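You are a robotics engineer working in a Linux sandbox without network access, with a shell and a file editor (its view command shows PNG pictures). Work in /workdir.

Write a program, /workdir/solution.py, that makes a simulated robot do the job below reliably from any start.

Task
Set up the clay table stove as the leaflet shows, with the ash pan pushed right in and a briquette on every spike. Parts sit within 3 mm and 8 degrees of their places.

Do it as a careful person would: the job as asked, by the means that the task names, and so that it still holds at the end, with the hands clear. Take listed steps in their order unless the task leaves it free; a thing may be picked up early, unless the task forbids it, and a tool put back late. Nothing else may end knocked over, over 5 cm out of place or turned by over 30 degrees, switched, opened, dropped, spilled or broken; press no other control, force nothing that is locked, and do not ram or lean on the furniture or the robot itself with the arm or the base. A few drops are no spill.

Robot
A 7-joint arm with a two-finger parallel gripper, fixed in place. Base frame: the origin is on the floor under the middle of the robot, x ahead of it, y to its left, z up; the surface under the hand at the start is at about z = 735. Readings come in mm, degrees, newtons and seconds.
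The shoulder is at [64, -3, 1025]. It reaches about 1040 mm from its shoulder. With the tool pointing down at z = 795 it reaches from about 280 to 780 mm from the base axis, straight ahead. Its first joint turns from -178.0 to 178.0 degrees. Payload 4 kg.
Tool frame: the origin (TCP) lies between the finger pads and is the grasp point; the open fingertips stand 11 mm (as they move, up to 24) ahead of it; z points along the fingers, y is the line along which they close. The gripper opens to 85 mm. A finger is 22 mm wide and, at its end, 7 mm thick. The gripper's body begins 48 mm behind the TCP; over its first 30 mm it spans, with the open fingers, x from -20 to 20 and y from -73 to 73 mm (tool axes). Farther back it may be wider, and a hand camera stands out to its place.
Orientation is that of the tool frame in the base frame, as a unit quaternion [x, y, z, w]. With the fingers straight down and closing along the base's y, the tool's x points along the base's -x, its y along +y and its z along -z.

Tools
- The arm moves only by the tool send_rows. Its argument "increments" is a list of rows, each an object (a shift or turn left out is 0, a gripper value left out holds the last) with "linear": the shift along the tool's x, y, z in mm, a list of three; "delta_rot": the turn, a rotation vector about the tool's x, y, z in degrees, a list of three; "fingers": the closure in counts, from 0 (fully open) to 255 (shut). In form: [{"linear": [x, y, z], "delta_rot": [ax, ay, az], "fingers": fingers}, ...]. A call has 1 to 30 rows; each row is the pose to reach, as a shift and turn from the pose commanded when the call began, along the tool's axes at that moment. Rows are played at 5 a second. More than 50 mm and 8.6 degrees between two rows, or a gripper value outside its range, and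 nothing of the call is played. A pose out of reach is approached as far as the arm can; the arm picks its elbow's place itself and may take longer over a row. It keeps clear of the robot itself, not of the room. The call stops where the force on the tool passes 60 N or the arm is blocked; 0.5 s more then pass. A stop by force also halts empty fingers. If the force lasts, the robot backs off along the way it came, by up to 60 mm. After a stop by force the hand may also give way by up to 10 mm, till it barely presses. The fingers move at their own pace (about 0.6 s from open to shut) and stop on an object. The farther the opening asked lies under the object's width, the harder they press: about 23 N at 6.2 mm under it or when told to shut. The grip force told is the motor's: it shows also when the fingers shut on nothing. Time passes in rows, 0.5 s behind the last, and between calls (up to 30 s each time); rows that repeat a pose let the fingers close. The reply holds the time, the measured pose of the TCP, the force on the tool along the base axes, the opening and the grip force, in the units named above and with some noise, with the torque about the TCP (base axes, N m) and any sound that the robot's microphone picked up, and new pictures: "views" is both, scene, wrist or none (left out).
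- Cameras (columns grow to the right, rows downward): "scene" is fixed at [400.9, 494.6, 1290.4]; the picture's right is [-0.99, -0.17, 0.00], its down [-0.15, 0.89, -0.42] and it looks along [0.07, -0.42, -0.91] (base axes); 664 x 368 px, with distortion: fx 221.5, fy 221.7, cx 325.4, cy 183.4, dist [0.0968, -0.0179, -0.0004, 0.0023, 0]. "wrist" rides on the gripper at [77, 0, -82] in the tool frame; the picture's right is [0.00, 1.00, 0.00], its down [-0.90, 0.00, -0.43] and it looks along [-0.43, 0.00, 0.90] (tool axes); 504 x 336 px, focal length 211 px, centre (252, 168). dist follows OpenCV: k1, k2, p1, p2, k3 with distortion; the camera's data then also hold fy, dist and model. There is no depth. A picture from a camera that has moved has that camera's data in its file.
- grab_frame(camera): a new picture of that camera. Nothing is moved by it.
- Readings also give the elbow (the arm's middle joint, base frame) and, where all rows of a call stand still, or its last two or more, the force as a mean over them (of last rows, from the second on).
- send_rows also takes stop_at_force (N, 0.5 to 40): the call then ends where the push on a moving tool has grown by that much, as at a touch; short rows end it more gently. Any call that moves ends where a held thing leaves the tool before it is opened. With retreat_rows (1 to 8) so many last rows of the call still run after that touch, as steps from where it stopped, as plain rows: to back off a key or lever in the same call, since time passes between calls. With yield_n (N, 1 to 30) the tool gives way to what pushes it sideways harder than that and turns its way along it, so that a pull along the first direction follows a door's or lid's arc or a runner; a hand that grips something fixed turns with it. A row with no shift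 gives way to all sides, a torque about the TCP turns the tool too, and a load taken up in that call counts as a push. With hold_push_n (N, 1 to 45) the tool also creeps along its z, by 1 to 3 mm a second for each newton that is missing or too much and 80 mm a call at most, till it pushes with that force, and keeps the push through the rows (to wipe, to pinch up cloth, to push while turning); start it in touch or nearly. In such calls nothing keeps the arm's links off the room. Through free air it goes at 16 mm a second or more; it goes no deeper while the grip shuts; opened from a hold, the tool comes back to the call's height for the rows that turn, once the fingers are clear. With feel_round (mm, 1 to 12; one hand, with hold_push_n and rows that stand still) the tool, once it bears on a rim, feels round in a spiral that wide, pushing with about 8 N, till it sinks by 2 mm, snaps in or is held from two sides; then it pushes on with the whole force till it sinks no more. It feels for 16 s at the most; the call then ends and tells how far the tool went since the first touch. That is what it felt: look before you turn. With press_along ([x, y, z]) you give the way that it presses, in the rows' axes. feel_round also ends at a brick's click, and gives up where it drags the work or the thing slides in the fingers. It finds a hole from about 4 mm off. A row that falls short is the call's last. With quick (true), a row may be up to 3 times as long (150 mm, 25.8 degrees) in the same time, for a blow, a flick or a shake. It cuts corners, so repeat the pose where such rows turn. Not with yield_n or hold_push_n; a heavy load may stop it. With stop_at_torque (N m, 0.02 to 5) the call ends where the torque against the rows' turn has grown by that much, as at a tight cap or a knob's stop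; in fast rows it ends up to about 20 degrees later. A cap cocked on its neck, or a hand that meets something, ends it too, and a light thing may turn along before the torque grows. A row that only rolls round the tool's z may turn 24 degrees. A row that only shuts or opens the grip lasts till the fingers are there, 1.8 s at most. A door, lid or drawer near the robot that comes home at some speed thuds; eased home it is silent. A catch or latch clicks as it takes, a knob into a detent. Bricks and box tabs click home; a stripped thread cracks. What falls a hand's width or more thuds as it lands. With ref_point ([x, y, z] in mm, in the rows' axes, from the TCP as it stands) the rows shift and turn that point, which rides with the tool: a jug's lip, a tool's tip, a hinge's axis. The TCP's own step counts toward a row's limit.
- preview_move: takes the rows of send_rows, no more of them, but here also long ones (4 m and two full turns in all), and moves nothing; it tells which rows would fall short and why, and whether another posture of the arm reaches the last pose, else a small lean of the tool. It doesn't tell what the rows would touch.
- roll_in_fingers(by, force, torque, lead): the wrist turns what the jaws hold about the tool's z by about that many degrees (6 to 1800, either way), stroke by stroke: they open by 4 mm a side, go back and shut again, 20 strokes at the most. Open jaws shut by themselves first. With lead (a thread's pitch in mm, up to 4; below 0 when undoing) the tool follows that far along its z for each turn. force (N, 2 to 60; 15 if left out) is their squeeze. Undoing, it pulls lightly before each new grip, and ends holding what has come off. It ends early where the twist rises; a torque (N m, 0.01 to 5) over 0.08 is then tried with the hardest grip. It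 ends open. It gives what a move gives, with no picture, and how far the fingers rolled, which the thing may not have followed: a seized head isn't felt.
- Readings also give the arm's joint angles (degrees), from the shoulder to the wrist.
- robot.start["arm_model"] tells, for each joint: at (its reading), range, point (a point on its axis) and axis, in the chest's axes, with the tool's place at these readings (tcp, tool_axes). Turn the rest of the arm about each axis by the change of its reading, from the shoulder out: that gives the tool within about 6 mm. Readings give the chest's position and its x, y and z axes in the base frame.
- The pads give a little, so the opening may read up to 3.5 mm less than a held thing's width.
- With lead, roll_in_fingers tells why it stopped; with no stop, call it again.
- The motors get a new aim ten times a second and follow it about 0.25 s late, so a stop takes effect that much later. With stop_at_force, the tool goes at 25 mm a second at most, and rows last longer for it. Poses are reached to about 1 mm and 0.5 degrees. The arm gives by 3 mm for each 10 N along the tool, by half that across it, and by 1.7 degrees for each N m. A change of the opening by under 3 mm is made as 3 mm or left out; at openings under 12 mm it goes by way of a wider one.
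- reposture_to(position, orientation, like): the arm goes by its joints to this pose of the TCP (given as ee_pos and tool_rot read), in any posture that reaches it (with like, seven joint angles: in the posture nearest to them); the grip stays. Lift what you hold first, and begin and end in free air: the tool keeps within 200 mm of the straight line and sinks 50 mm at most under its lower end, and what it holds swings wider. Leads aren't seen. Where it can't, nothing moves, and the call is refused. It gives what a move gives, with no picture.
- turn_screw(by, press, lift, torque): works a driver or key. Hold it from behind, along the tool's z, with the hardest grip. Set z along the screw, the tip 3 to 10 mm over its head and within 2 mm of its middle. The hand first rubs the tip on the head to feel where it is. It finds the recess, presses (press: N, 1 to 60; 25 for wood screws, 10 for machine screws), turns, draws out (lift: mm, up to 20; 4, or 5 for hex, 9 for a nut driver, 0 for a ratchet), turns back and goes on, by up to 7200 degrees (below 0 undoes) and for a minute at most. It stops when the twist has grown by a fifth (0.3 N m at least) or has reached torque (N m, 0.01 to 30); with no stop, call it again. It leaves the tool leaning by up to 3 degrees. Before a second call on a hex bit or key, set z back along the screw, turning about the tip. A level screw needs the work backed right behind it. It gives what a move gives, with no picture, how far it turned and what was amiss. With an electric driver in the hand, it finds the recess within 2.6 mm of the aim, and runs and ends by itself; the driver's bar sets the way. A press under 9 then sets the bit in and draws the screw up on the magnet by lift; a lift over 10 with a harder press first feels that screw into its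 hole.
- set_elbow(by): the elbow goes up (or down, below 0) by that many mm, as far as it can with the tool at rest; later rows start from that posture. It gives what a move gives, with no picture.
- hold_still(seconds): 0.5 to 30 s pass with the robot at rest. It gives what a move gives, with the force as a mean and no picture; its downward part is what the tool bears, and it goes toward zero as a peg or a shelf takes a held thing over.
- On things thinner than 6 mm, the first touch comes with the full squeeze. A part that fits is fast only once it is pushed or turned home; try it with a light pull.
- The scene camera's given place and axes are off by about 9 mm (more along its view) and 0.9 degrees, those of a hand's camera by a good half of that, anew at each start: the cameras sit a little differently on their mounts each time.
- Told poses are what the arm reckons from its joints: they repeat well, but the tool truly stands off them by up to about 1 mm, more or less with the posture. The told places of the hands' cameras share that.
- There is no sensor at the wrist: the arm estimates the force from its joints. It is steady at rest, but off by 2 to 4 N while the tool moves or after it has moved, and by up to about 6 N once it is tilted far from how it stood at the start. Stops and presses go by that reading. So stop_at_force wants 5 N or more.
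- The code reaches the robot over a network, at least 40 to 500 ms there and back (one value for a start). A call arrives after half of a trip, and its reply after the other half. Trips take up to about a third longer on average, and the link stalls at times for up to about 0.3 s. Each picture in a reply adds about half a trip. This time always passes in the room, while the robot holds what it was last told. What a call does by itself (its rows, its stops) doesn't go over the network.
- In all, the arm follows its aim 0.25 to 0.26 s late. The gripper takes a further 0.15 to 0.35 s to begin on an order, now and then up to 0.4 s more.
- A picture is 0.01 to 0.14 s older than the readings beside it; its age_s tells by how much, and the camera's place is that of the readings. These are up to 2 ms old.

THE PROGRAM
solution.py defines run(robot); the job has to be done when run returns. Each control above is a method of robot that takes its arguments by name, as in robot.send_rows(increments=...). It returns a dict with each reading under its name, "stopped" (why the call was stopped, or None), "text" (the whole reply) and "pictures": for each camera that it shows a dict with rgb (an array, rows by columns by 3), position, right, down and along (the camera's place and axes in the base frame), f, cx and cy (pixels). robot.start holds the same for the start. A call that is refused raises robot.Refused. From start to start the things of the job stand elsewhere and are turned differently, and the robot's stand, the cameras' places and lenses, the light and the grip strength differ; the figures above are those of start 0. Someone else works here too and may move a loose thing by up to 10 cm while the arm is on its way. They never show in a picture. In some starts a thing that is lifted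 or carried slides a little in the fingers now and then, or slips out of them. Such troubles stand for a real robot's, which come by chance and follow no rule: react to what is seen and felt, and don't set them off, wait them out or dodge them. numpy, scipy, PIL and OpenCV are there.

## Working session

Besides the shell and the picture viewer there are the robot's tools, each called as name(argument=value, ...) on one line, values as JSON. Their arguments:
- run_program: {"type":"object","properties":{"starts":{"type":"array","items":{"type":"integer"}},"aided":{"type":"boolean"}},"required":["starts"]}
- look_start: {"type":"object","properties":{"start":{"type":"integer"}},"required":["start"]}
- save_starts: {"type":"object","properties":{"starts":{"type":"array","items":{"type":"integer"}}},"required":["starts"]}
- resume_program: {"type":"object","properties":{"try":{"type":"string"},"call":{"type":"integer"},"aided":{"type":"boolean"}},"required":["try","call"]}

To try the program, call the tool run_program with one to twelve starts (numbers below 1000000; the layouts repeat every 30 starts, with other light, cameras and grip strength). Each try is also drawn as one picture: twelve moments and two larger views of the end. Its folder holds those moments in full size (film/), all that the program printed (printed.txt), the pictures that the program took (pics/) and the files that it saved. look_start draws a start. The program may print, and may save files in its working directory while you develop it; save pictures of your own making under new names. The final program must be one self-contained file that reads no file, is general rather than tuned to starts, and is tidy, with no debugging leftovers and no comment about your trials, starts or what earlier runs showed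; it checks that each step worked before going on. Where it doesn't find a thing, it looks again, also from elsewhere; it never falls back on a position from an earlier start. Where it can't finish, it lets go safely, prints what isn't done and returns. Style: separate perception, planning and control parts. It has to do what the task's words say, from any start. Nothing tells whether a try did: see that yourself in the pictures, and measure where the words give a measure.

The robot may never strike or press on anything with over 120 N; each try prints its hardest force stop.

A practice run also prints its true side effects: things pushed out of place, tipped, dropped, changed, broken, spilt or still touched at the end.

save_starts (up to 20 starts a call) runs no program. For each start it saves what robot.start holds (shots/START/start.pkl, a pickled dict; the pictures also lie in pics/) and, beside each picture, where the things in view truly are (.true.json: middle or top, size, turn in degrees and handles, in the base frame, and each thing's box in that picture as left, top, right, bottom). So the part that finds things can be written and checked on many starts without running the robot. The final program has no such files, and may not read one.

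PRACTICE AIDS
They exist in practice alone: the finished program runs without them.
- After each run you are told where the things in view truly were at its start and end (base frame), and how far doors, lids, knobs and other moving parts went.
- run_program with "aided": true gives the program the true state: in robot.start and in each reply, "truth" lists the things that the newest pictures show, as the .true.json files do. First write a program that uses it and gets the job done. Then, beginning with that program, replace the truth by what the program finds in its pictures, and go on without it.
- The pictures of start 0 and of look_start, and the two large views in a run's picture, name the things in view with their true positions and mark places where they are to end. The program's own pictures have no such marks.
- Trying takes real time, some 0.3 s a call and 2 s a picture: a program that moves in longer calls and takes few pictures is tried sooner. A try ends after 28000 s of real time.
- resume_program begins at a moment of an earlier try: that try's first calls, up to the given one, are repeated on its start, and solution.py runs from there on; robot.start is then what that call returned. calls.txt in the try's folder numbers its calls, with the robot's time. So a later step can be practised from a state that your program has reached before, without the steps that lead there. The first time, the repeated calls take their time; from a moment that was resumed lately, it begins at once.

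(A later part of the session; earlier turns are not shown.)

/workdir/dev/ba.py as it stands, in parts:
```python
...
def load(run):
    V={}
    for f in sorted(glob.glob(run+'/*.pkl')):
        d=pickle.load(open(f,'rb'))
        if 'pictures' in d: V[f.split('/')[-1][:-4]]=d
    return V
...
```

```bash
cd /workdir; ls; ls src dev runs | head -100; cat src/a_geometry.py; cat src/e_arm.py; cat dev/collect.py
```

```text
all.txt
dev
mont.py
pics
runs
shots
solution.py
src
start0
dev:
ba.py
base.py
collect.py
crop.py
e1.py
e2.py
e3.py
e4.py
e5.py
e6.py
e7.py
e8.py
kin.py
m1.py
m2.py
m3.py
m4.py
m5.py
m6.py
meas.py
show.py

runs:
002_start1
004_start0
005_start0
006_start0
007_start0
008_start0
009_start0
010_start0
011_start0
012_start0
013_start0
014_start12
014_start13
014_start23
014_start4
014_start5
014_start9
015_start16
015_start2
015_start3
015_start35
015_start41
015_start59
015_start67
015_start80

src:
a_geometry.py
e_arm.py
"""Sets up the clay table stove: ash pan, grate, briquettes, pan rests, grill pan.

Lengths are in mm, angles in degrees, poses are 4x4 matrices in the base frame.
The file has five parts: geometry, models, perception, planning, control.
"""
import itertools
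import math
from dataclasses import dataclass

import cv2
import numpy as np
from scipy import fft
from scipy.spatial import ConvexHull
from scipy.spatial.transform import Rotation


# =============================================================================
# Geometry
# =============================================================================

UP = np.array([0.0, 0.0, 1.0])


def shift(x=0.0, y=0.0, z=0.0):
    pose = np.eye(4)
    pose[:3, 3] = x, y, z
    return pose


def turn(x=0.0, y=0.0, z=0.0):
    """The pose that turns by the rotation vector (x, y, z)."""
    pose = np.eye(4)
    pose[:3, :3] = cv2.Rodrigues(np.radians([float(x), float(y), float(z)]))[0]
    return pose


def inverse(pose):
    return np.linalg.inv(pose)


def apply(pose, points):
    return np.asarray(points, float) @ pose[:3, :3].T + pose[:3, 3]


def origin(pose):
    return pose[:3, 3]


def located(pose, position):
    """The same orientation at another position."""
    pose = pose.copy()
    pose[:3, 3] = position
    return pose


def raised(pose, by):
    return shift(z=by) @ pose


def at_height(pose, z):
    return raised(pose, z - pose[2, 3])


def rotation_vector(pose):
    return Rotation.from_matrix(pose[:3, :3]).as_rotvec(degrees=True)


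def wrap(angle, period=360.0):
    return (angle + period / 2) % period - period / 2


def bearing(vector):
    return math.degrees(math.atan2(vector[1], vector[0]))


def heading(angle):
    return np.array([math.cos(math.radians(angle)), math.sin(math.radians(angle)), 0.0])


def yaw(pose):
    return bearing(pose[:3, 0])


def tilt(pose):
    return math.degrees(math.acos(np.clip(pose[2, 2], -1, 1)))


def levelled(pose):
    return shift(*origin(pose)) @ turn(z=yaw(pose))


def distance(a, b):
    return float(np.linalg.norm(origin(a) - origin(b)))


def plan_distance(a, b):
    return float(np.linalg.norm(a[:2, 3] - b[:2, 3]))


def angle_between(a, b):
    return float(np.linalg.norm(rotation_vector(inverse(a) @ b)))


def hand(side, lean=0.0):
    """Tool orientation: camera towards bearing `side`, fingers pointing `lean` out of plumb that way."""
    return turn(z=side) @ turn(y=-lean) @ turn(x=180)


# =============================================================================
# Control
# =============================================================================

class Setback(Exception):
    """A step did not go as planned; the scene has to be looked at again."""


class Arm:
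    """Moves the tool through poses in the base frame and keeps the latest readings."""

    OPENINGS = (0.0, 8.3, 17.9, 32.0, 45.1, 57.9, 72.0, 85.0)
    COUNTS = (255, 230, 200, 160, 120, 80, 40, 0)
    ROWS_PER_CALL = 30

    def __init__(self, robot):
        self.robot = robot
        self.reading = robot.start
        self.aim = self.pose

    @property
    def pose(self):
        pose = shift(*self.reading["ee_pos"])
        pose[:3, :3] = Rotation.from_quat(self.reading["tool_rot"]).as_matrix()
        return pose

    @property
    def opening(self):
        return self.reading["opening"]

    @property
    def force(self):
        return np.array(self.reading["contact_force"])

    def _play(self, poses, opening=None, **options):
        """Plays the poses as rows. Returns False where a stop ended them early."""
        for first in range(0, len(poses), self.ROWS_PER_CALL):
            batch = poses[first:first + self.ROWS_PER_CALL]
            rows = []
            for pose in batch:
                step = inverse(self.aim) @ pose
                rows.append({"linear": origin(step).tolist(), "delta_rot": rotation_vector(step).tolist()})
                if opening is not None:
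                    rows[-1]["fingers"] = int(round(np.interp(opening, self.OPENINGS, self.COUNTS)))
            self.reading = self.robot.send_rows(increments=rows, **options)
            self.aim = batch[-1]
            if self.reading["stopped"]:
                self.aim = self.pose
                return False
            if "out of reach" in self.reading["text"] or distance(self.aim, self.pose) > 12:
                self.aim = self.pose
                raise Setback("the arm fell short of a pose")
        return True

    def _roll(self, pose):
        """Splits an orientation into a lean and the camera's bearing relative to the arm."""
        lean, side = split_orientation(pose)
        return lean, wrap(side - bearing(origin(pose) - SHOULDER))

    def _line(self, start, end, step, roll):
        """Poses from start to end, eased at both ends, turning the way that the wrist allows."""
        lean0, side0 = split_orientation(start)
        lean1, side1 = split_orientation(end)
        arm0, arm1 = bearing(origin(start) - SHOULDER), bearing(origin(end) - SHOULDER)
        side0 = arm0 + roll + wrap(side0 - arm0 - roll)
        if abs(wrap(side1 - side0)) < 15:
            side1 = side0 + wrap(side1 - side0)
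        else:
            side1 = arm1 + wrap(side1 - arm1)
        swing = abs(side1 - side0) + np.linalg.norm(lean1 - lean0)
        count = max(1, math.ceil(1.6 * max(distance(start, end) / step, swing / min(8.0, step / 4))))
        shares = (1 - np.cos(np.pi * np.arange(1, count + 1) / count)) / 2
        poses = [located(turn(*(lean0 + s * (lean1 - lean0))) @ hand(side0 + s * (side1 - side0)),
                         origin(start) + s * (origin(end) - origin(start))) for s in shares]
        return poses, side1 - arm1

    def move(self, *stations, step=45.0, opening=None, settle=1):
        """Goes through the stations in free air."""
        poses, last, roll = [], self.aim, self.reading["joint angles"][6]
        for station in stations:
            leg, roll = self._line(last, station, step, roll)
            poses += leg
            last = station
        if not self._play(poses + [last] * settle, opening):
            raise Setback(f"a move was stopped: {self.reading['stopped']}")
        if np.linalg.norm(self.force) < 9:
            drift = inverse(self.aim) @ self.pose
            self.aim = self.aim @ shift(*origin(drift) / 2) @ turn(*rotation_vector(drift) / 2)
SHOULDER=np.array([60.,0,1025])
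def split_orientation(pose):
    axis=np.cross(-UP,pose[:3,2]); size=np.linalg.norm(axis)
    lean=axis/max(size,1e-9)*math.degrees(math.atan2(size,-pose[2,2]))
    return lean,yaw(turn(*-lean)@pose)
import pickle
def run(robot):
    arm=Arm(robot); shots=[]
    def shot(tag):
        r=robot.grab_frame(camera='wrist'); shots.append(dict(tag=tag,pic=r['pictures']['wrist'],truth=r['truth'],reading={k:v for k,v in arm.reading.items() if k not in('pictures','truth')}))
        return r
    def cam_at(c,H): return located(H,np.array(c,float)-H[:3,:3]@[77,0,-82])
    def look(t,d,H): return cam_at(np.array(t)-H[:3,:3]@np.array([-.4305,0,.9026])*d,H)
    arm.move(arm.aim,opening=85)
    S=[(-90,-130),(-90,90),(90,20),(90,220),(90,400),(90,560)]
    if arm.reading['joint angles'][6]>0: S=S[::-1]
    for side,y in S:
        arm.move(cam_at([530,y,1110],hand(side,25)),settle=2); r=shot('survey')
    g=[t for s in shots for t in s['truth'] if 'grate' in t['name']][0]['centre']
    st=np.array([g[0]-30,g[1]+235,845.]); az=bearing(st-SHOULDER)
    def lean(to,a): return turn(z=to)@turn(y=-a)@turn(z=-to)
    for side,d,own,out in [(az+100,190,15,22),(az,280,25,0),(az,150,12,8),(az-100,190,15,22)]:
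        H=lean(az,out)@hand(side,own)
        arm.move(look(st+heading(side)*-15,d,H),settle=2); shot('calib')
    for t in ([-90,-370,-50],[-150,-183,-70],[30,-235,-70],[-170,150,-75],[-34,320,-70]):
        t=st+t; az=bearing(t-SHOULDER)
        arm.move(at_height(arm.aim,max(arm.aim[2,3],930)),look(t,260,hand(az,30)),settle=2); shot('close')
    pickle.dump(shots,open('shots.pkl','wb'))
```

```bash
cd /workdir; cat dev/meas.py; cat dev/kin.py; cat dev/show.py; ls runs/015_start41; cat runs/015_start41/printed.txt; cat runs/015_start41/calls.txt
```

```text
import pickle,cv2,numpy as np,glob,sys
from scipy.spatial.transform import Rotation as Rot
from scipy.spatial import ConvexHull
from scipy.optimize import least_squares
np.set_printoptions(precision=2,suppress=True,linewidth=200)
def Rz(a): return Rot.from_euler('z',a,degrees=True).as_matrix()
class V:
    def __init__(s,f,useee=False):
        d=pickle.load(open(f,'rb'));p=d['pictures']['wrist'];s.name=f.split('/')[-1][:-4];s.d=d
        s.rgb=p['rgb'];s.img=s.rgb.astype(np.float32)
        s.o=np.array(p['position']);s.R=Rot.from_matrix(np.stack([p['right'],p['down'],p['along']],1)).as_matrix()
        if useee:
            R=Rot.from_quat(d['state']['tool_rot']).as_matrix();s.o=np.array(d['state']['ee_pos'])+R@[77,0,-82]
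            s.R=R@np.array([[0,1,0],[-.9026,0,-.4305],[-.4305,0,.9026]]).T
        s.f=p['f'];s.c=np.array([p['cx'],p['cy']])-.5
        m=np.ones((336,504),np.uint8)
        cv2.fillPoly(m,[np.array([[0,275],[60,262],[148,198],[176,198],[176,240],[150,290],[330,290],[308,240],[308,198],[338,198],[430,262],[504,275],[504,336],[0,336]])],0)
        m[:2]=0;m[:,:2]=0;m[:,-2:]=0;s.mask=m
    def pose(s,c): return s.o+s.R@c[:3],s.R@Rot.from_rotvec(c[3:6],degrees=True).as_matrix()
    def proj(s,P,c):
        o,R=s.pose(c);q=(P-o)@R
        return q[:,:2]/np.maximum(q[:,2:],1)*s.f+s.c
    def back(s,uv,z,c):
        o,R=s.pose(c);d=R@np.r_[(np.array(uv)-s.c)/s.f,1];return o+d*(z-o[2])/d[2]
def seg(a,b,n=8):
    a=np.array(a,float);b=np.array(b,float);t=(np.arange(n)+1)/(n+1)
    return np.c_[a+(b-a)*t[:,None],np.tile((b-a)/np.linalg.norm(b-a),(n,1))]
def loop(P,n=8): return np.vstack([seg(P[i],P[(i+1)%len(P)],n) for i in range(len(P))])
def ring(r,z,n=24,c=(0,0),a0=0,a1=360):
    a=np.radians(a0+(a1-a0)*(np.arange(n)+.5)/n);return np.c_[c[0]+r*np.cos(a),c[1]+r*np.sin(a),0*a+z,-np.sin(a),np.cos(a),0*a]
def ngon(r,z,n=6,a0=0,c=(0,0)):
    a=np.radians(a0+360*np.arange(n)/n);return np.c_[c[0]+r*np.cos(a),c[1]+r*np.sin(a),0*a+z]
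def rect(x0,x1,y0,y1,z): return np.array([[x0,y0,z],[x1,y0,z],[x1,y1,z],[x0,y1,z]],float)
def sides(eye,r,z0,z1,c=(0,0),n=4):
    d=eye[:2]-c;a=np.arctan2(d[1],d[0]);b=np.arccos(min(1,r/np.linalg.norm(d)))
    return np.vstack([seg([c[0]+r*np.cos(t),c[1]+r*np.sin(t),z0],[c[0]+r*np.cos(t),c[1]+r*np.sin(t),z1],n) for t in(a-b,a+b)])
def solid(*P): return np.unique(np.round(ConvexHull(np.vstack(P)).equations,5),axis=0)
def hidden(P,eye,solids,eps=.4):
    h=np.zeros(len(P),bool);d=eye-P
    for S in solids:
        a=P@S[:,:3].T+S[:,3]+eps;b=d@S[:,:3].T;t=-a/np.where(abs(b)<1e-9,1e-9,b)
        h|=np.maximum(np.where(b<0,t,0).max(1),0)<np.minimum(np.where(b>=0,t,1).min(1),1)
    return h
def search(v,uv,n,R,thr=4):
    s=np.arange(-R-1,R+1.01,.5);t=np.c_[-n[:,1],n[:,0]];pr=0
    for k in(-1,0,1):
        q=(uv+k*t)[:,None]+s[None,:,None]*n[:,None]
        pr=pr+cv2.remap(v.img,q[...,0].astype(np.float32),q[...,1].astype(np.float32),cv2.INTER_CUBIC)/3
    g=np.sqrt(((pr[:,2:]-pr[:,:-2])**2).mean(2));s=s[1:-1]
    pk=(g[:,1:-1]>=g[:,:-2])&(g[:,1:-1]>g[:,2:])
    sc=np.sqrt(g[:,1:-1])*pk*np.exp(-.5*(s[1:-1]/R*1.3)**2);i=sc.argmax(1)+1;r=np.arange(len(i))
    a,b,c=g[r,i-1],g[r,i],g[r,i+1]
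    return s[i]+.25*(a-c)/np.minimum(a-2*b+c,-1e-6),(b>thr)&(sc.max(1)>0)
def fit(build,par,free,views,Rs=(5,3,2,1.5,1.5),cam=None,out=None,sc=2,quiet=False):
    """build(par,eye)->(edges Nx6, solids thunk) in world frame"""
    par=dict(par);keys=list(free)
    def C(p): return np.array([p.get('c%d'%i,0) for i in range(6)])
    for R in Rs:
        M=[]
        for v in views:
            eye=v.pose(C(par))[0];E,so=build(par,eye);uv=v.proj(E[:,:3],C(par));t=v.proj(E[:,:3]+E[:,3:]*.1,C(par))-uv
            t/=np.maximum(np.linalg.norm(t,axis=1),1e-9)[:,None];n=np.c_[-t[:,1],t[:,0]]
            ij=np.clip(np.round(uv),0,[503,335]).astype(int);vis=(v.mask[ij[:,1],ij[:,0]]>0)&~hidden(E[:,:3],eye,so())
            d,ok=search(v,uv,n,R);ok&=vis;M.append((v,eye,ok,n[ok],(uv+n*d[:,None])[ok],vis))
        def res(x):
            p={**par,**dict(zip(keys,x))}
            return np.concatenate([((v.proj(build(p,eye)[0][ok,:3],C(p))-q)*n).sum(1) for v,eye,ok,n,q,_ in M]+[(x-x0)*.02])
        x0=np.array([par[k] for k in keys],float)
        if not keys: break
        o=least_squares(res,x0,loss='cauchy',f_scale=R/5,max_nfev=8,diff_step=None,x_scale=1.);par.update(zip(keys,o.x))
    if keys and not quiet:
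        sd=np.sqrt(np.diag(np.linalg.inv(o.jac.T@o.jac)))*.3
        print(' '.join(f'{k}={par[k]:.2f}'+(f'(±{s:.1f})' if s>.15 else '') for k,s in zip(keys,sd)),'| n',len(o.fun),'med',np.median(abs(o.fun)).round(3))
    if out:
        ims=[]
        for v,eye,ok,n,q,vis in M:
            uv=v.proj(build(par,eye)[0][:,:3],C(par))
            if vis.sum()<3: continue
            lo=np.maximum(uv[vis].min(0)-12,0);hi=uv[vis].max(0)+12;k=min(sc*250/max(hi-lo),8)
            im=cv2.warpAffine(v.rgb,np.array([[k,0,-k*lo[0]],[0,k,-k*lo[1]]]),(int(sc*250),)*2,flags=cv2.INTER_CUBIC)
            im=(255*(im/255.)**.75).astype(np.uint8)[...,::-1].copy()
            for u,g in zip(uv[vis],ok[vis]): cv2.circle(im,tuple(np.round((u-lo)*k*16).astype(int)),16,(0,255,0) if g else(0,0,255),-1,cv2.LINE_AA,4)
            ims.append(im)
        while len(ims)%3: ims.append(ims[0]*0)
        cv2.imwrite(out,np.vstack([np.hstack(ims[i:i+3]) for i in range(0,len(ims),3)]))
    return par
def place(E,so,x,y,z,yaw):
    R=Rz(yaw);t=np.array([x,y,z])
    return np.c_[E[:,:3]@R.T+t,E[:,3:]@R.T],lambda:[np.c_[S[:,:3]@R.T,S[:,3]-(S[:,:3]@R.T)@t] for S in so()]
CK=['c%d'%i for i in range(6)]
import numpy as np, pickle
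from scipy.spatial.transform import Rotation as Rot
def model(s):
    d=pickle.load(open(f'/workdir/shots/{s}/start.pkl','rb')); return d['arm_model'],np.array(d['chest position'])
def fk(m,chest,q):
    R=np.eye(3);t=np.zeros(3);pts=[];axs=[]
    for i in range(7):
        a=np.array(m['axis'][i]);a/=np.linalg.norm(a);p=np.array(m['point'][i])
        pts.append(R@p+t+chest);axs.append(R@a)
        Ri=Rot.from_rotvec(a*np.radians(q[i]-m['at'][i])).as_matrix()
        t=R@(p-Ri@p)+t;R=R@Ri
    return R@np.array(m['tcp'])+t+chest,R@np.array(m['tool_axes']).T,np.array(pts),np.array(axs)
if __name__=='__main__':
    np.set_printoptions(precision=2,suppress=True)
    for s in (0,5):
        m,c=model(s)
        p,R,pts,axs=fk(m,c,np.zeros(7));print(p,R,pts,axs,sep='\n')
    print(fk(m,c,[17.7, 56.9, -42.7, 30.4, 35.3, 99.1, 142.1])[:2])
import pickle,cv2,numpy as np,sys
def show(run,names,out,sc=1.5,cols=2):
    ims=[]
    for n in names:
        im=pickle.load(open(f'{run}/{n}.pkl','rb'))['pictures']['wrist']['rgb'][:290]
        im=cv2.resize(im,None,fx=sc,fy=sc,interpolation=cv2.INTER_CUBIC)[...,::-1].copy()
        cv2.putText(im,n,(5,20),0,0.6,(0,255,0),1); ims.append(im)
    while len(ims)%cols: ims.append(ims[0]*0)
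    cv2.imwrite(out,np.vstack([np.hstack(ims[i:i+cols]) for i in range(0,len(ims),cols)]))
if __name__=='__main__': show(sys.argv[1],sys.argv[2].split(','),'pics/v.png',float(sys.argv[3]) if len(sys.argv)>3 else 1.5,int(sys.argv[4]) if len(sys.argv)>4 else 2)
calls.txt
film
film.png
pics
printed.txt
solution.py
Traceback (most recent call last):
  File "solution.py", line 214, in run
    arm.move(cam_at([530,y,1110],hand(side,25)),settle=2); r=shot('survey')
    ~~~~~~~~^^^^^^^^^^^^^^^^^^^^^^^^^^^^^^^^^^^^^^^^^^^^^
  File "solution.py", line 192, in move
    if not self._play(poses + [last] * settle, opening):
           ~~~~~~~~~~^^^^^^^^^^^^^^^^^^^^^^^^^^^^^^^^^^
  File "solution.py", line 160, in _play
    raise Setback("the arm fell short of a pose")
<run_path>.Setback: the arm fell short of a pose
1 1.0 s send_rows
2 5.3 s send_rows
```

```bash
cd /workdir; cat dev/m1.py dev/m2.py dev/m3.py dev/m4.py dev/m5.py dev/m6.py; python -c "
import pickle
for s in range(30):
    d=pickle.load(open(f'shots/{s}/start.pkl','rb')); print(s,d['ee_pos'],d['tool_rot'],d['joint angles'])
print(d.keys())
print(d['arm_model'])
"
```

```text
from meas import *
r='/workdir/runs/006_start0/'
for useee in (False,True):
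    vs=[V(r+n+'.pkl',useee) for n in 'stove_a stove_b stove_b2 grate_a grate_b ash_a ash_c briq_a'.split()]
    c=np.array([5.29,0.98,2.41,0.48,0.33,-0.12])
    def b(p,eye):
        E=np.vstack([ring(p['R'],p['zt'],60),loop(ngon(p['H'],p['zt']),10)])
        A,_=place(E,list,p['x'],p['y'],0,p['yaw'])
        B,_=place(loop(ngon(p['GH'],p['gz']),10),list,p['gx'],p['gy'],0,p['gyaw'])
        return np.vstack([A,B]),lambda:[solid(ngon(100,745,24,0,(672,294)),ngon(113,p['zt']-1,24,0,(672,294)))]
    par=dict(R=114,zt=845,H=96,x=672,y=294,yaw=0,GH=93.5,gz=749,gx=702,gy=59,gyaw=30,**dict(zip(CK,c)))
    par=fit(b,par,par.keys(),vs,(8,5,3,2,1.5,1.5),out='/workdir/pics/v.png',sc=1.6)
from meas import *
r='/workdir/runs/006_start0/'
VS=lambda s:[V(r+n+'.pkl',True) for n in s.split()]
cal=dict(zip(CK,[4.34,.97,-4.63,.04,.52,-.16]))
c=np.array(list(cal.values()))
v=VS('stove_a')[0]
for uv,z in [((370,141),800),((370,141),790),((272,196),795),((322,183),790),((420,183),790),((514,252),858),((295,121),858),((295,380),858)]:
    print(uv,v.back(np.array(uv)/1.5,z,c)-[672,294,0])
def b(p,eye):
    eye=eye-[672,294,0]
    pins=[(p['pr']*np.cos(a),p['pr']*np.sin(a)) for a in np.radians([30,150,270])]
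    H=ngon(p['H'],p['zt']);L=ngon(p['H2'],p['zl'])
    E=[ring(p['R'],p['zt'],60),loop(H,10),loop(L,10)]+[seg(a,b,4) for a,b in zip(H,L)]
    w=p['w'];xe=p['xe']
    E+=[seg([-60,s*w,p['zl']],[xe,s*w,p['zl']]) for s in(1,-1)]+[seg([xe,-w,p['zl']],[xe,w,p['zl']])]
    E+=[seg([-95,s*w,p['zf']],[xe,s*w,p['zf']]) for s in(1,-1)]+[seg([xe,-w,p['zf']],[xe,w,p['zf']])]
    for q in pins: E+=[ring(p['pin'],p['zp'],8,q),sides(eye,p['pin'],p['zt'],p['zp'],q,3)]
    def so():
        S=[]
        O=ngon(113,p['zt'],24);Ob=ngon(100,745,24)
        for i in range(6):
            idx=[(4*i+k)%24 for k in range(5)]
            S.append(solid(O[idx],H[[i,(i+1)%6]],L[[i,(i+1)%6]],(O[idx]+Ob[idx])/2))
        for y0,y1 in((w,80),(-80,-w)): S.append(solid(rect(-70,70,y0,y1,745),rect(-70,70,y0,y1,p['zl'])))
        S.append(solid(rect(xe,90,-w,w,745),rect(xe,90,-w,w,p['zl'])))
        return S
    return place(np.vstack(E),so,672,294.3,0,0)
par=dict(R=113,zt=844.4,H=96.9,H2=96,zl=797,w=42,xe=60,zf=757,pr=98,pin=5,zp=858,**cal)
par=fit(b,par,[k for k in par if k not in CK],VS('stove_a stove_b stove_b2'),(7,5,4,3,2,1.5,1.5),out='/workdir/pics/v.png',sc=2)
from meas import *
r='/workdir/runs/006_start0/'
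VS=lambda s:[V(r+n+'.pkl',True) for n in s.split()]
cal=dict(zip(CK,[4.34,.97,-4.63,.04,.52,-.16]))
c=np.array(list(cal.values()))
v=VS('grate_a')[0]
for uv,z in [((369,1026),749),((369,1053),749),((369,1079),749),((329,1050),765),((329,1055),749),((369,1121),807),((384,1121),807),((287,1120),765)]:
    print(uv,v.back((np.array(uv)-[0,870])/1.5,z,c)-[702,59,0])
def b(p,eye):
    eye=(eye-[702,59,0])@Rz(30)
    E=[loop(ngon(p['H'],p['z']),10)];S=[]
    for k in range(6):
        a=np.radians(60*k);q=p['sr']*np.array([np.cos(a),np.sin(a)])
        E+=[ring(p['s1'],p['sz'],8,q),sides(eye,p['s'],751,p['sz']-3,q,3)]
        S+=[(ngon(p['s']-.3,749,8,0,q),ngon(p['s']-.3,p['sz']-3,8,0,q))]
        for j in '123':
            q=p['h'+j]*np.array([np.cos(a+np.pi/6),np.sin(a+np.pi/6)]);E+=[ring(p['r'+j],p['z'],8,q)]
    E+=[ring(p['k'],p['kz'],16),sides(eye,p['k'],p['kz']-9,p['kz']),sides(eye,p['st'],755,790),ring(p['k'],p['kz0'],16)]
    S+=[(ngon(p['k'],p['kz0'],16),ngon(p['k'],p['kz'],16)),(ngon(p['st'],749,8),ngon(p['st'],800,8))]
    return place(np.vstack(E),lambda:[solid(*s) for s in S],702,59,0,30)
par=dict(H=93.5,z=749,sr=54,s=4,s1=3,sz=767,h1=30,h2=48,h3=67,r1=5,r2=6,r3=6,k=9,kz=806,st=5,kz0=796,**cal)
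par=fit(b,par,[k for k in par if k not in CK],VS('grate_a grate_b ash_a ash_b ash_c briq_a'),(4,3,2,1.5,1.5),out='/workdir/pics/v1.png',sc=2)
def b(p,eye):
    E=[];S=[]
    for i,(x,y,yaw) in enumerate([(520,-26,-46),(588,-31,-35),(595,-96,-79),(665,-96,-68),(735,-96,-57)]):
        q=(x+p['x%d'%i],y+p['y%d'%i]);T=ngon(p['H'],p['z'],6,yaw+30,q);B=ngon(p['H'],745,6,yaw+30,q)
        E+=[loop(T,5),loop(B,4),ring(p['h'],p['z'],12,q)];S+=[(T,B)]
    return np.vstack(E),lambda:[solid(*s) for s in S]
par=dict(H=20,z=797,h=6,**{a+str(i):0 for a in 'xy' for i in range(5)},**cal)
par=fit(b,par,[k for k in par if k not in CK],VS('grate_a ash_a briq_a ash_b'),(3,2,1.5,1.5))
def b(p,eye):
    w,y0,y1,zt=p['w'],p['y0'],p['y1'],p['zt']
    T=rect(-w,w,y0,y1,zt);B=rect(-p['wb'],p['wb'],y0+1,p['y1b'],745)
    F0=rect(-p['fw'],p['fw'],p['f0'],p['f1'],p['fz']);F1=F0*[1,1,0]+[0,0,745]
    H0=rect(-p['hw'],p['hw'],p['h0'],p['f0'],p['hz1']);H1=H0*[1,1,0]+[0,0,p['hz0']]
    I=rect(-p['iw'],p['iw'],p['i0'],p['i1'],p['iz'])
    E=[loop(T),loop(B),loop(F0,4),loop(F1,4),loop(H0,4),loop(H1,4),loop(I)]+[seg(a,b,3) for a,b in zip([*F0,*H0[:2]],[*F1,*H1[:2]])]
    def so():
        S=[solid(F0,F1),solid(H0,H1),solid(B,I)]
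        Ti=rect(-w+2,w-2,y0+2,y1-2,zt)
        for i in range(4): k=[i,(i+1)%4];S.append(solid(T[k],B[k],Ti[k],I[k]))
        return S
    return place(np.vstack(E),so,540,111,0,0)
v=VS('ash_a')[0]
for uv,z in [((197,176),769),((435,291),769),((450,163),776),((491,222),770),((491,247),770),((214,184),747),((424,282),747)]:
    print(uv,v.back((np.array(uv))/1.4,z,c)-[540,111,0])
par=dict(w=40,y0=-60,y1=98.5,zt=771,wb=39,y1b=97,fw=47,f0=-70,f1=-68,fz=776,hw=8,h0=-98.5,hz1=769,hz0=751,iw=37,i0=-58,i1=95,iz=747,**cal)
par=fit(b,par,[k for k in par if k not in CK],VS('ash_a ash_b ash_c ash_d briq_a stove_c'),(3,3,2,1.5,1.5),out='/workdir/pics/v.png',sc=2)
from meas import *
r='/workdir/runs/006_start0/'
VS=lambda s:[V(r+n+'.pkl',True) for n in s.split()]
cal=dict(zip(CK,[4.34,.97,-4.63,.04,.52,-.16]))
c=np.array(list(cal.values()))
v=VS('pan_a')[0]
for uv,z in [((212,1475),775),((218,1475),775),((233,1470),748),((262,1465),752),((345,1460),805),((230,1375),775),((266,1348),775),((240,1392),775),((282,1357),775)]:
    print(uv,v.back((np.array(uv)-[0,1218])/1.4,z,c)-[635,660,0])
def b(p,eye):
    eye=(eye-[p['x'],p['y'],0])@Rz(p['yaw'])
    E=[ring(p['Ro'],p['zo'],60),ring(p['Ri'],p['zi'],60),ring(p['Rf'],p['zf'],40),ring(p['Rd'],p['zf'],40),ring(p['Rb'],745,40)]
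    for s in (1,-1):
        E+=[seg([s*p['hx'],-18,p['hz']],[s*p['hx'],18,p['hz']],6),seg([s*p['hx2'],-18,p['hz']],[s*p['hx2'],18,p['hz']],6)]
        for t in(1,-1): E+=[seg([s*127,t*p['hy'],p['hz']],[s*139,t*(p['hy']-p['dy']),p['hz']],3)]
    def so():
        S=[solid(ngon(p['Rd']-1,750,16),ngon(62,782,16),ngon(30,801,16))]
        A,B,C,D=ngon(p['Ro'],p['zo'],24),ngon(p['Ri'],p['zi'],24),ngon(p['Rf'],p['zf'],24),ngon(p['Rb'],745,24)
        for i in range(24): k=[i,(i+1)%24];S.append(solid(A[k],B[k],C[k],D[k]))
        S.append(solid(C,D))
        return S
    return place(np.vstack(E),so,p['x'],p['y'],0,p['yaw'])
par=dict(x=635,y=660,yaw=-90,Ro=126,zo=776,Ri=121,zi=776,Rf=115,zf=749,Rd=84,Rb=118,hx=145,hx2=139,hy=28,dy=3,hz=773,**cal)
par=fit(b,par,[k for k in par if k not in CK],VS('pan_a pan_b pan_c'),(4,3,3,2,1.5,1.5),out='/workdir/pics/v.png',sc=2)
def b(p,eye):
    E=[]
    for i,(x,y) in enumerate([(566,461),(508,372)]):
        q=np.array([x+p['x%d'%i],y+p['y%d'%i]]);E+=[ring(p['r1'],p['z'],16,q),sides(eye,p['r'],747,768,q,6)]
    return np.vstack(E),list
par=dict(r=12,r1=11.5,z=771,**{a+str(i):0 for a in 'xy' for i in range(2)},**cal)
par=fit(b,par,[k for k in par if k not in CK],VS('rest_a stove_c stove_d'),(3,2,1.5,1.5),out='/workdir/pics/v2.png')
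def b(p,eye):
    rr=lambda z:p['r0']+(p['r1']-p['r0'])*(z-745)/100
    def arc(z): 
        a=np.degrees(np.arcsin(p['w']/rr(z)));return ring(rr(z),z,12,(0,0),180-a,180+a)
    P=lambda s,z:[-np.sqrt(rr(z)**2-p['w']**2),s*p['w'],z]
    E=[arc(p['z0']),arc(p['z1']),ring(p['r1'],844.4,20,(0,0),120,240)]+[seg(P(s,p['z0']),P(s,p['z1'])) for s in(1,-1)]
    return place(np.vstack(E),list,672,294.3,0,0)
par=dict(r0=100,r1=113,w=43,z0=757,z1=787,**cal)
par=fit(b,par,['r0','w','z0','z1'],VS('stove_c stove_d ash_d'),(4,3,2,1.5,1.5),out='/workdir/pics/v1.png')
cv2.imwrite('/workdir/pics/v.png',np.vstack([cv2.imread('/workdir/pics/v.png'),cv2.imread('/workdir/pics/v1.png')[60:400]]))
from meas import *
cal=dict(zip(CK,[4.34,.97,-4.63,.04,.52,-.16]))
def tube(a,b,r,eye,n=8):
    a=np.array(a,float);b=np.array(b,float);w=np.cross(b-a,eye-a);w*=r/np.linalg.norm(w)
    return np.vstack([seg(a+w,b+w,n),seg(a-w,b-w,n)])
def b(p,eye):
    eye=(eye-[p['x'],p['y'],0])@Rz(p['yaw'])
    E=[ring(p['Ro'],p['zo'],90),ring(p['Ri'],p['zo'],90)]
    for s in (1,-1):
        E+=[tube([s*p['hx'],-18,p['hz']],[s*p['hx'],18,p['hz']],p['r'],eye)]
        for t in(1,-1): E+=[tube([s*127,t*p['hy'],p['hz0']],[s*138,t*p['hy2'],p['hz1']],p['r'],eye,3)]
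    return place(np.vstack(E),list,p['x'],p['y'],0,p['yaw'])
par=dict(x=635,y=660,yaw=-90,Ro=125,zo=774.6,Ri=121.3,hx=142,hy=28,hy2=25,hz=777,hz0=773,hz1=776,r=3,**cal)
vs=[V('/workdir/runs/006_start0/'+n+'.pkl',True) for n in 'pan_a pan_b pan_c'.split()]+[V('/workdir/runs/011_start0/p_pre.pkl',True),V('/workdir/runs/010_start0/p_pre.pkl',True),V('/workdir/runs/009_start0/b1_over.pkl',True),V('/workdir/runs/009_start0/b3_over.pkl',True)]
for v in vs[3:]: v.mask[185:,200:290]=0
par=fit(b,par,[k for k in par if k not in CK],vs,(3,2,1.5,1.5,1.5))
from meas import *
c=np.array([4.34,.97,-4.63,.04,.52,-.16])
Rc=np.array([[0,1,0],[-.9026,0,-.4305],[-.4305,0,.9026]]).T
o=np.array([77,0,-82])+Rc@c[:3];R=Rc@Rot.from_rotvec(c[3:],degrees=True).as_matrix()
def bk(u,v,x):
    d=R@np.r_[(np.array([u,v])-[251.5,167.5])/210.9,1];return o+d*(x-o[0])/d[0]
f=lambda u,v:(170+(u-992+.5)/3.1-.5,150+(v+.5)/3.1-.5)
for nm,(u,v),x in [('pad tip out',(1164,131),11),('pad tip in',(1194,131),11),('pad base out',(1141,250),11),('pad base in',(1176,250),11),('R tip in',(1240,131),11),('R tip out',(1271,131),11),('back tip',(1133,157),7),('back2',(1121,172),7),('back3',(1113,200),7),('back4',(1098,260),7),('Rback',(1302,157),7),('Rback2',(1312,175),7)]:
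    print(nm,bk(*f(u,v),x))
ims=[]
for n in (0,80,160,255):
    im=pickle.load(open(f'/workdir/runs/007_start0/fing{n}.pkl','rb'))['pictures']['wrist']['rgb'][170:]
    ims.append(cv2.resize((255*(im/255.)**.55).astype(np.uint8),None,fx=1.5,fy=1.5,interpolation=cv2.INTER_CUBIC)[...,::-1])
s=pickle.load(open(f'/workdir/runs/008_start0/push_scene.pkl','rb'))['pictures']['scene']['rgb']
s=cv2.resize(s[60:260,210:514],(756,498),interpolation=cv2.INTER_CUBIC)[...,::-1]
s2=pickle.load(open(f'/workdir/runs/007_start0/hand_scene.pkl','rb'))['pictures']['scene']['rgb']
s2=cv2.resize(s2[0:200,150:454],(756,498),interpolation=cv2.INTER_CUBIC)[...,::-1]
cv2.imwrite('/workdir/pics/v.png',np.vstack([np.hstack(ims[:2]),np.hstack(ims[2:]),np.hstack([s,s2])]))
0 [297.7, 350.1, 1036.7] [0.0, 1.0, 0.0, 0.0] [53.8, 16.6, -2.4, 88.5, 0.7, 74.9, 123.7]
1 [319.6, 330.7, 1097.6] [0.0, 1.0, 0.0, 0.0] [53.6, 14.7, 2.6, 79.8, -0.7, 85.5, 129.0]
2 [313.0, 364.1, 1065.9] [0.001, 1.0, 0.002, 0.0] [54.6, 18.3, -0.5, 80.6, 0.0, 80.9, 124.8]
3 [433.1, 154.0, 1117.1] [0.001, 1.0, 0.0, -0.001] [-10.7, 17.5, -46.6, 78.2, 12.5, 89.6, 145.3]
4 [446.9, -110.3, 1082.1] [0.001, 1.0, 0.0, 0.0] [10.1, 13.3, 34.1, 86.5, -7.5, 82.5, -155.8]
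5 [391.6, -293.7, 1044.8] [0.0, 1.0, 0.0, 0.0] [-35.0, 18.8, 9.5, 83.9, -3.1, 77.5, -135.3]
6 [330.1, 319.9, 1030.5] [0.0, 1.0, 0.0, 0.0] [49.3, 16.2, -0.4, 90.2, 0.1, 73.6, 130.2]
7 [523.2, 146.0, 1084.3] [0.0, 1.0, -0.001, 0.0] [-7.5, 30.4, -45.9, 67.5, 21.4, 90.3, 145.9]
8 [425.1, 300.6, 1114.4] [0.0, 1.0, 0.001, 0.001] [35.2, 22.4, -6.8, 66.1, 2.6, 91.6, 138.6]
9 [454.6, -143.5, 1042.9] [-0.001, 1.0, 0.0, 0.0] [15.0, 19.4, 49.1, 89.6, -14.8, 77.9, -144.3]
10 [385.5, 250.0, 1115.2] [0.0, 1.0, 0.0, 0.0] [32.3, 13.5, -6.8, 78.3, 1.6, 88.3, 141.1]
11 [416.1, 196.2, 1086.2] [0.001, 1.0, 0.0, 0.0] [4.6, 15.7, -32.5, 83.3, 8.4, 83.4, 142.8]
12 [357.6, 289.6, 1090.6] [0.0, 1.0, 0.001, 0.0] [40.8, 14.2, -4.2, 81.8, 1.0, 84.0, 134.9]
13 [459.0, -31.0, 1053.6] [0.0, 1.0, 0.0, 0.0] [50.2, 35.7, 94.1, 92.0, -35.6, 90.7, -135.7]
14 [435.1, -149.5, 1069.3] [0.0, 1.0, 0.0, 0.0] [8.8, 14.5, 40.3, 88.4, -9.4, 80.6, -147.8]
15 [454.6, -68.7, 1092.0] [0.0, 1.0, 0.0, 0.0] [19.2, 13.2, 38.1, 85.3, -8.1, 84.3, -161.1]
16 [482.3, -102.7, 1051.9] [0.0, 1.0, 0.0, 0.0] [11.4, 19.1, 35.8, 85.2, -11.2, 79.3, -155.1]
17 [508.3, -191.4, 1049.1] [0.0, 1.0, 0.0, -0.002] [-0.7, 27.2, 37.5, 74.8, -16.2, 83.4, -143.0]
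18 [474.0, -266.1, 1074.6] [0.0, 1.0, 0.0, 0.0] [-13.5, 26.6, 33.1, 69.8, -14.2, 87.5, -135.6]
19 [458.2, 39.3, 1125.3] [0.0, 1.0, 0.001, 0.0] [132.1, -28.8, 94.5, 80.2, 28.8, 96.4, 146.5]
20 [370.0, 298.9, 1071.7] [0.0, 1.0, 0.0, 0.001] [40.9, 16.7, -4.0, 82.0, 1.2, 81.4, 135.1]
21 [492.8, -229.1, 1039.0] [0.0, 1.0, 0.0, 0.0] [-5.3, 27.8, 37.8, 76.0, -16.8, 81.7, -137.8]
22 [475.0, -264.3, 1045.0] [0.0, 1.0, -0.001, 0.0] [-14.6, 26.8, 29.8, 74.4, -13.0, 82.1, -136.5]
23 [308.9, 292.8, 1082.9] [0.0, 1.0, 0.0, 0.0] [49.5, 10.0, 0.0, 88.5, 0.0, 81.5, 130.6]
24 [442.2, 171.7, 1061.6] [-0.001, 1.0, 0.0, -0.001] [-9.3, 21.6, -48.5, 84.5, 16.2, 81.2, 140.4]
25 [375.6, -192.2, 1122.6] [0.001, 1.0, 0.0, -0.001] [-4.9, 7.7, 31.5, 85.0, -4.0, 88.5, -143.8]
26 [452.5, -300.6, 1044.4] [0.0, 1.0, 0.0, 0.0] [-24.5, 26.4, 21.7, 73.7, -9.6, 81.7, -134.5]
27 [464.7, 281.5, 1048.7] [0.0, 1.0, 0.0, 0.0] [28.5, 26.2, -10.2, 72.5, 4.6, 81.7, 141.6]
28 [459.7, 13.9, 1081.1] [0.0, 1.0, 0.0, 0.001] [-46.0, 29.2, -77.5, 84.7, 28.5, 88.5, 149.4]
29 [371.5, 325.9, 1045.4] [-0.002, 1.0, -0.002, 0.002] [44.5, 20.0, -2.5, 82.0, 1.1, 78.0, 133.1]
dict_keys(['stopped', 'text', 't', 'ee_pos', 'tool_rot', 'contact_force', 'wrist_torque', 'opening', 'finger_force', 'joint angles', 'elbow', 'chest position', 'chest axes', 'pictures', 'arm_model'])
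{'at': [44.53, 20.02, -2.53, 82.01, 1.11, 77.99, 133.1], 'range': [[-175.0, 175.0], [-126.0, 126.0], [-175.0, 175.0], [2.0, 145.0], [-175.0, 175.0], [-117.0, 117.0], [-175.0, 175.0]], 'point': [[60.0, 0.0, -128.4], [63.8, -3.8, 0.0], [119.6, 42.1, 197.7], [166.3, 97.0, 395.4], [300.4, 250.7, 352.2], [370.8, 326.7, 330.1], [371.1, 326.4, 162.7]], 'axis': [[0.0, 0.0, 1.0], [-0.7013, 0.7128, 0.0], [-0.244, -0.2401, -0.9396], [-0.7302, 0.683, 0.0151], [-0.6659, -0.7165, 0.2081], [-0.7331, 0.6802, -0.0038], [-0.0028, 0.0026, 1.0]], 'slides': [False, False, False, False, False, False, False], 'tcp': [371.5, 326.0, 20.6], 'tool_axes': [[-1.0, -0.0042, -0.0027], [-0.0042, 1.0, -0.0027], [0.0028, -0.0026, -1.0]]}
```

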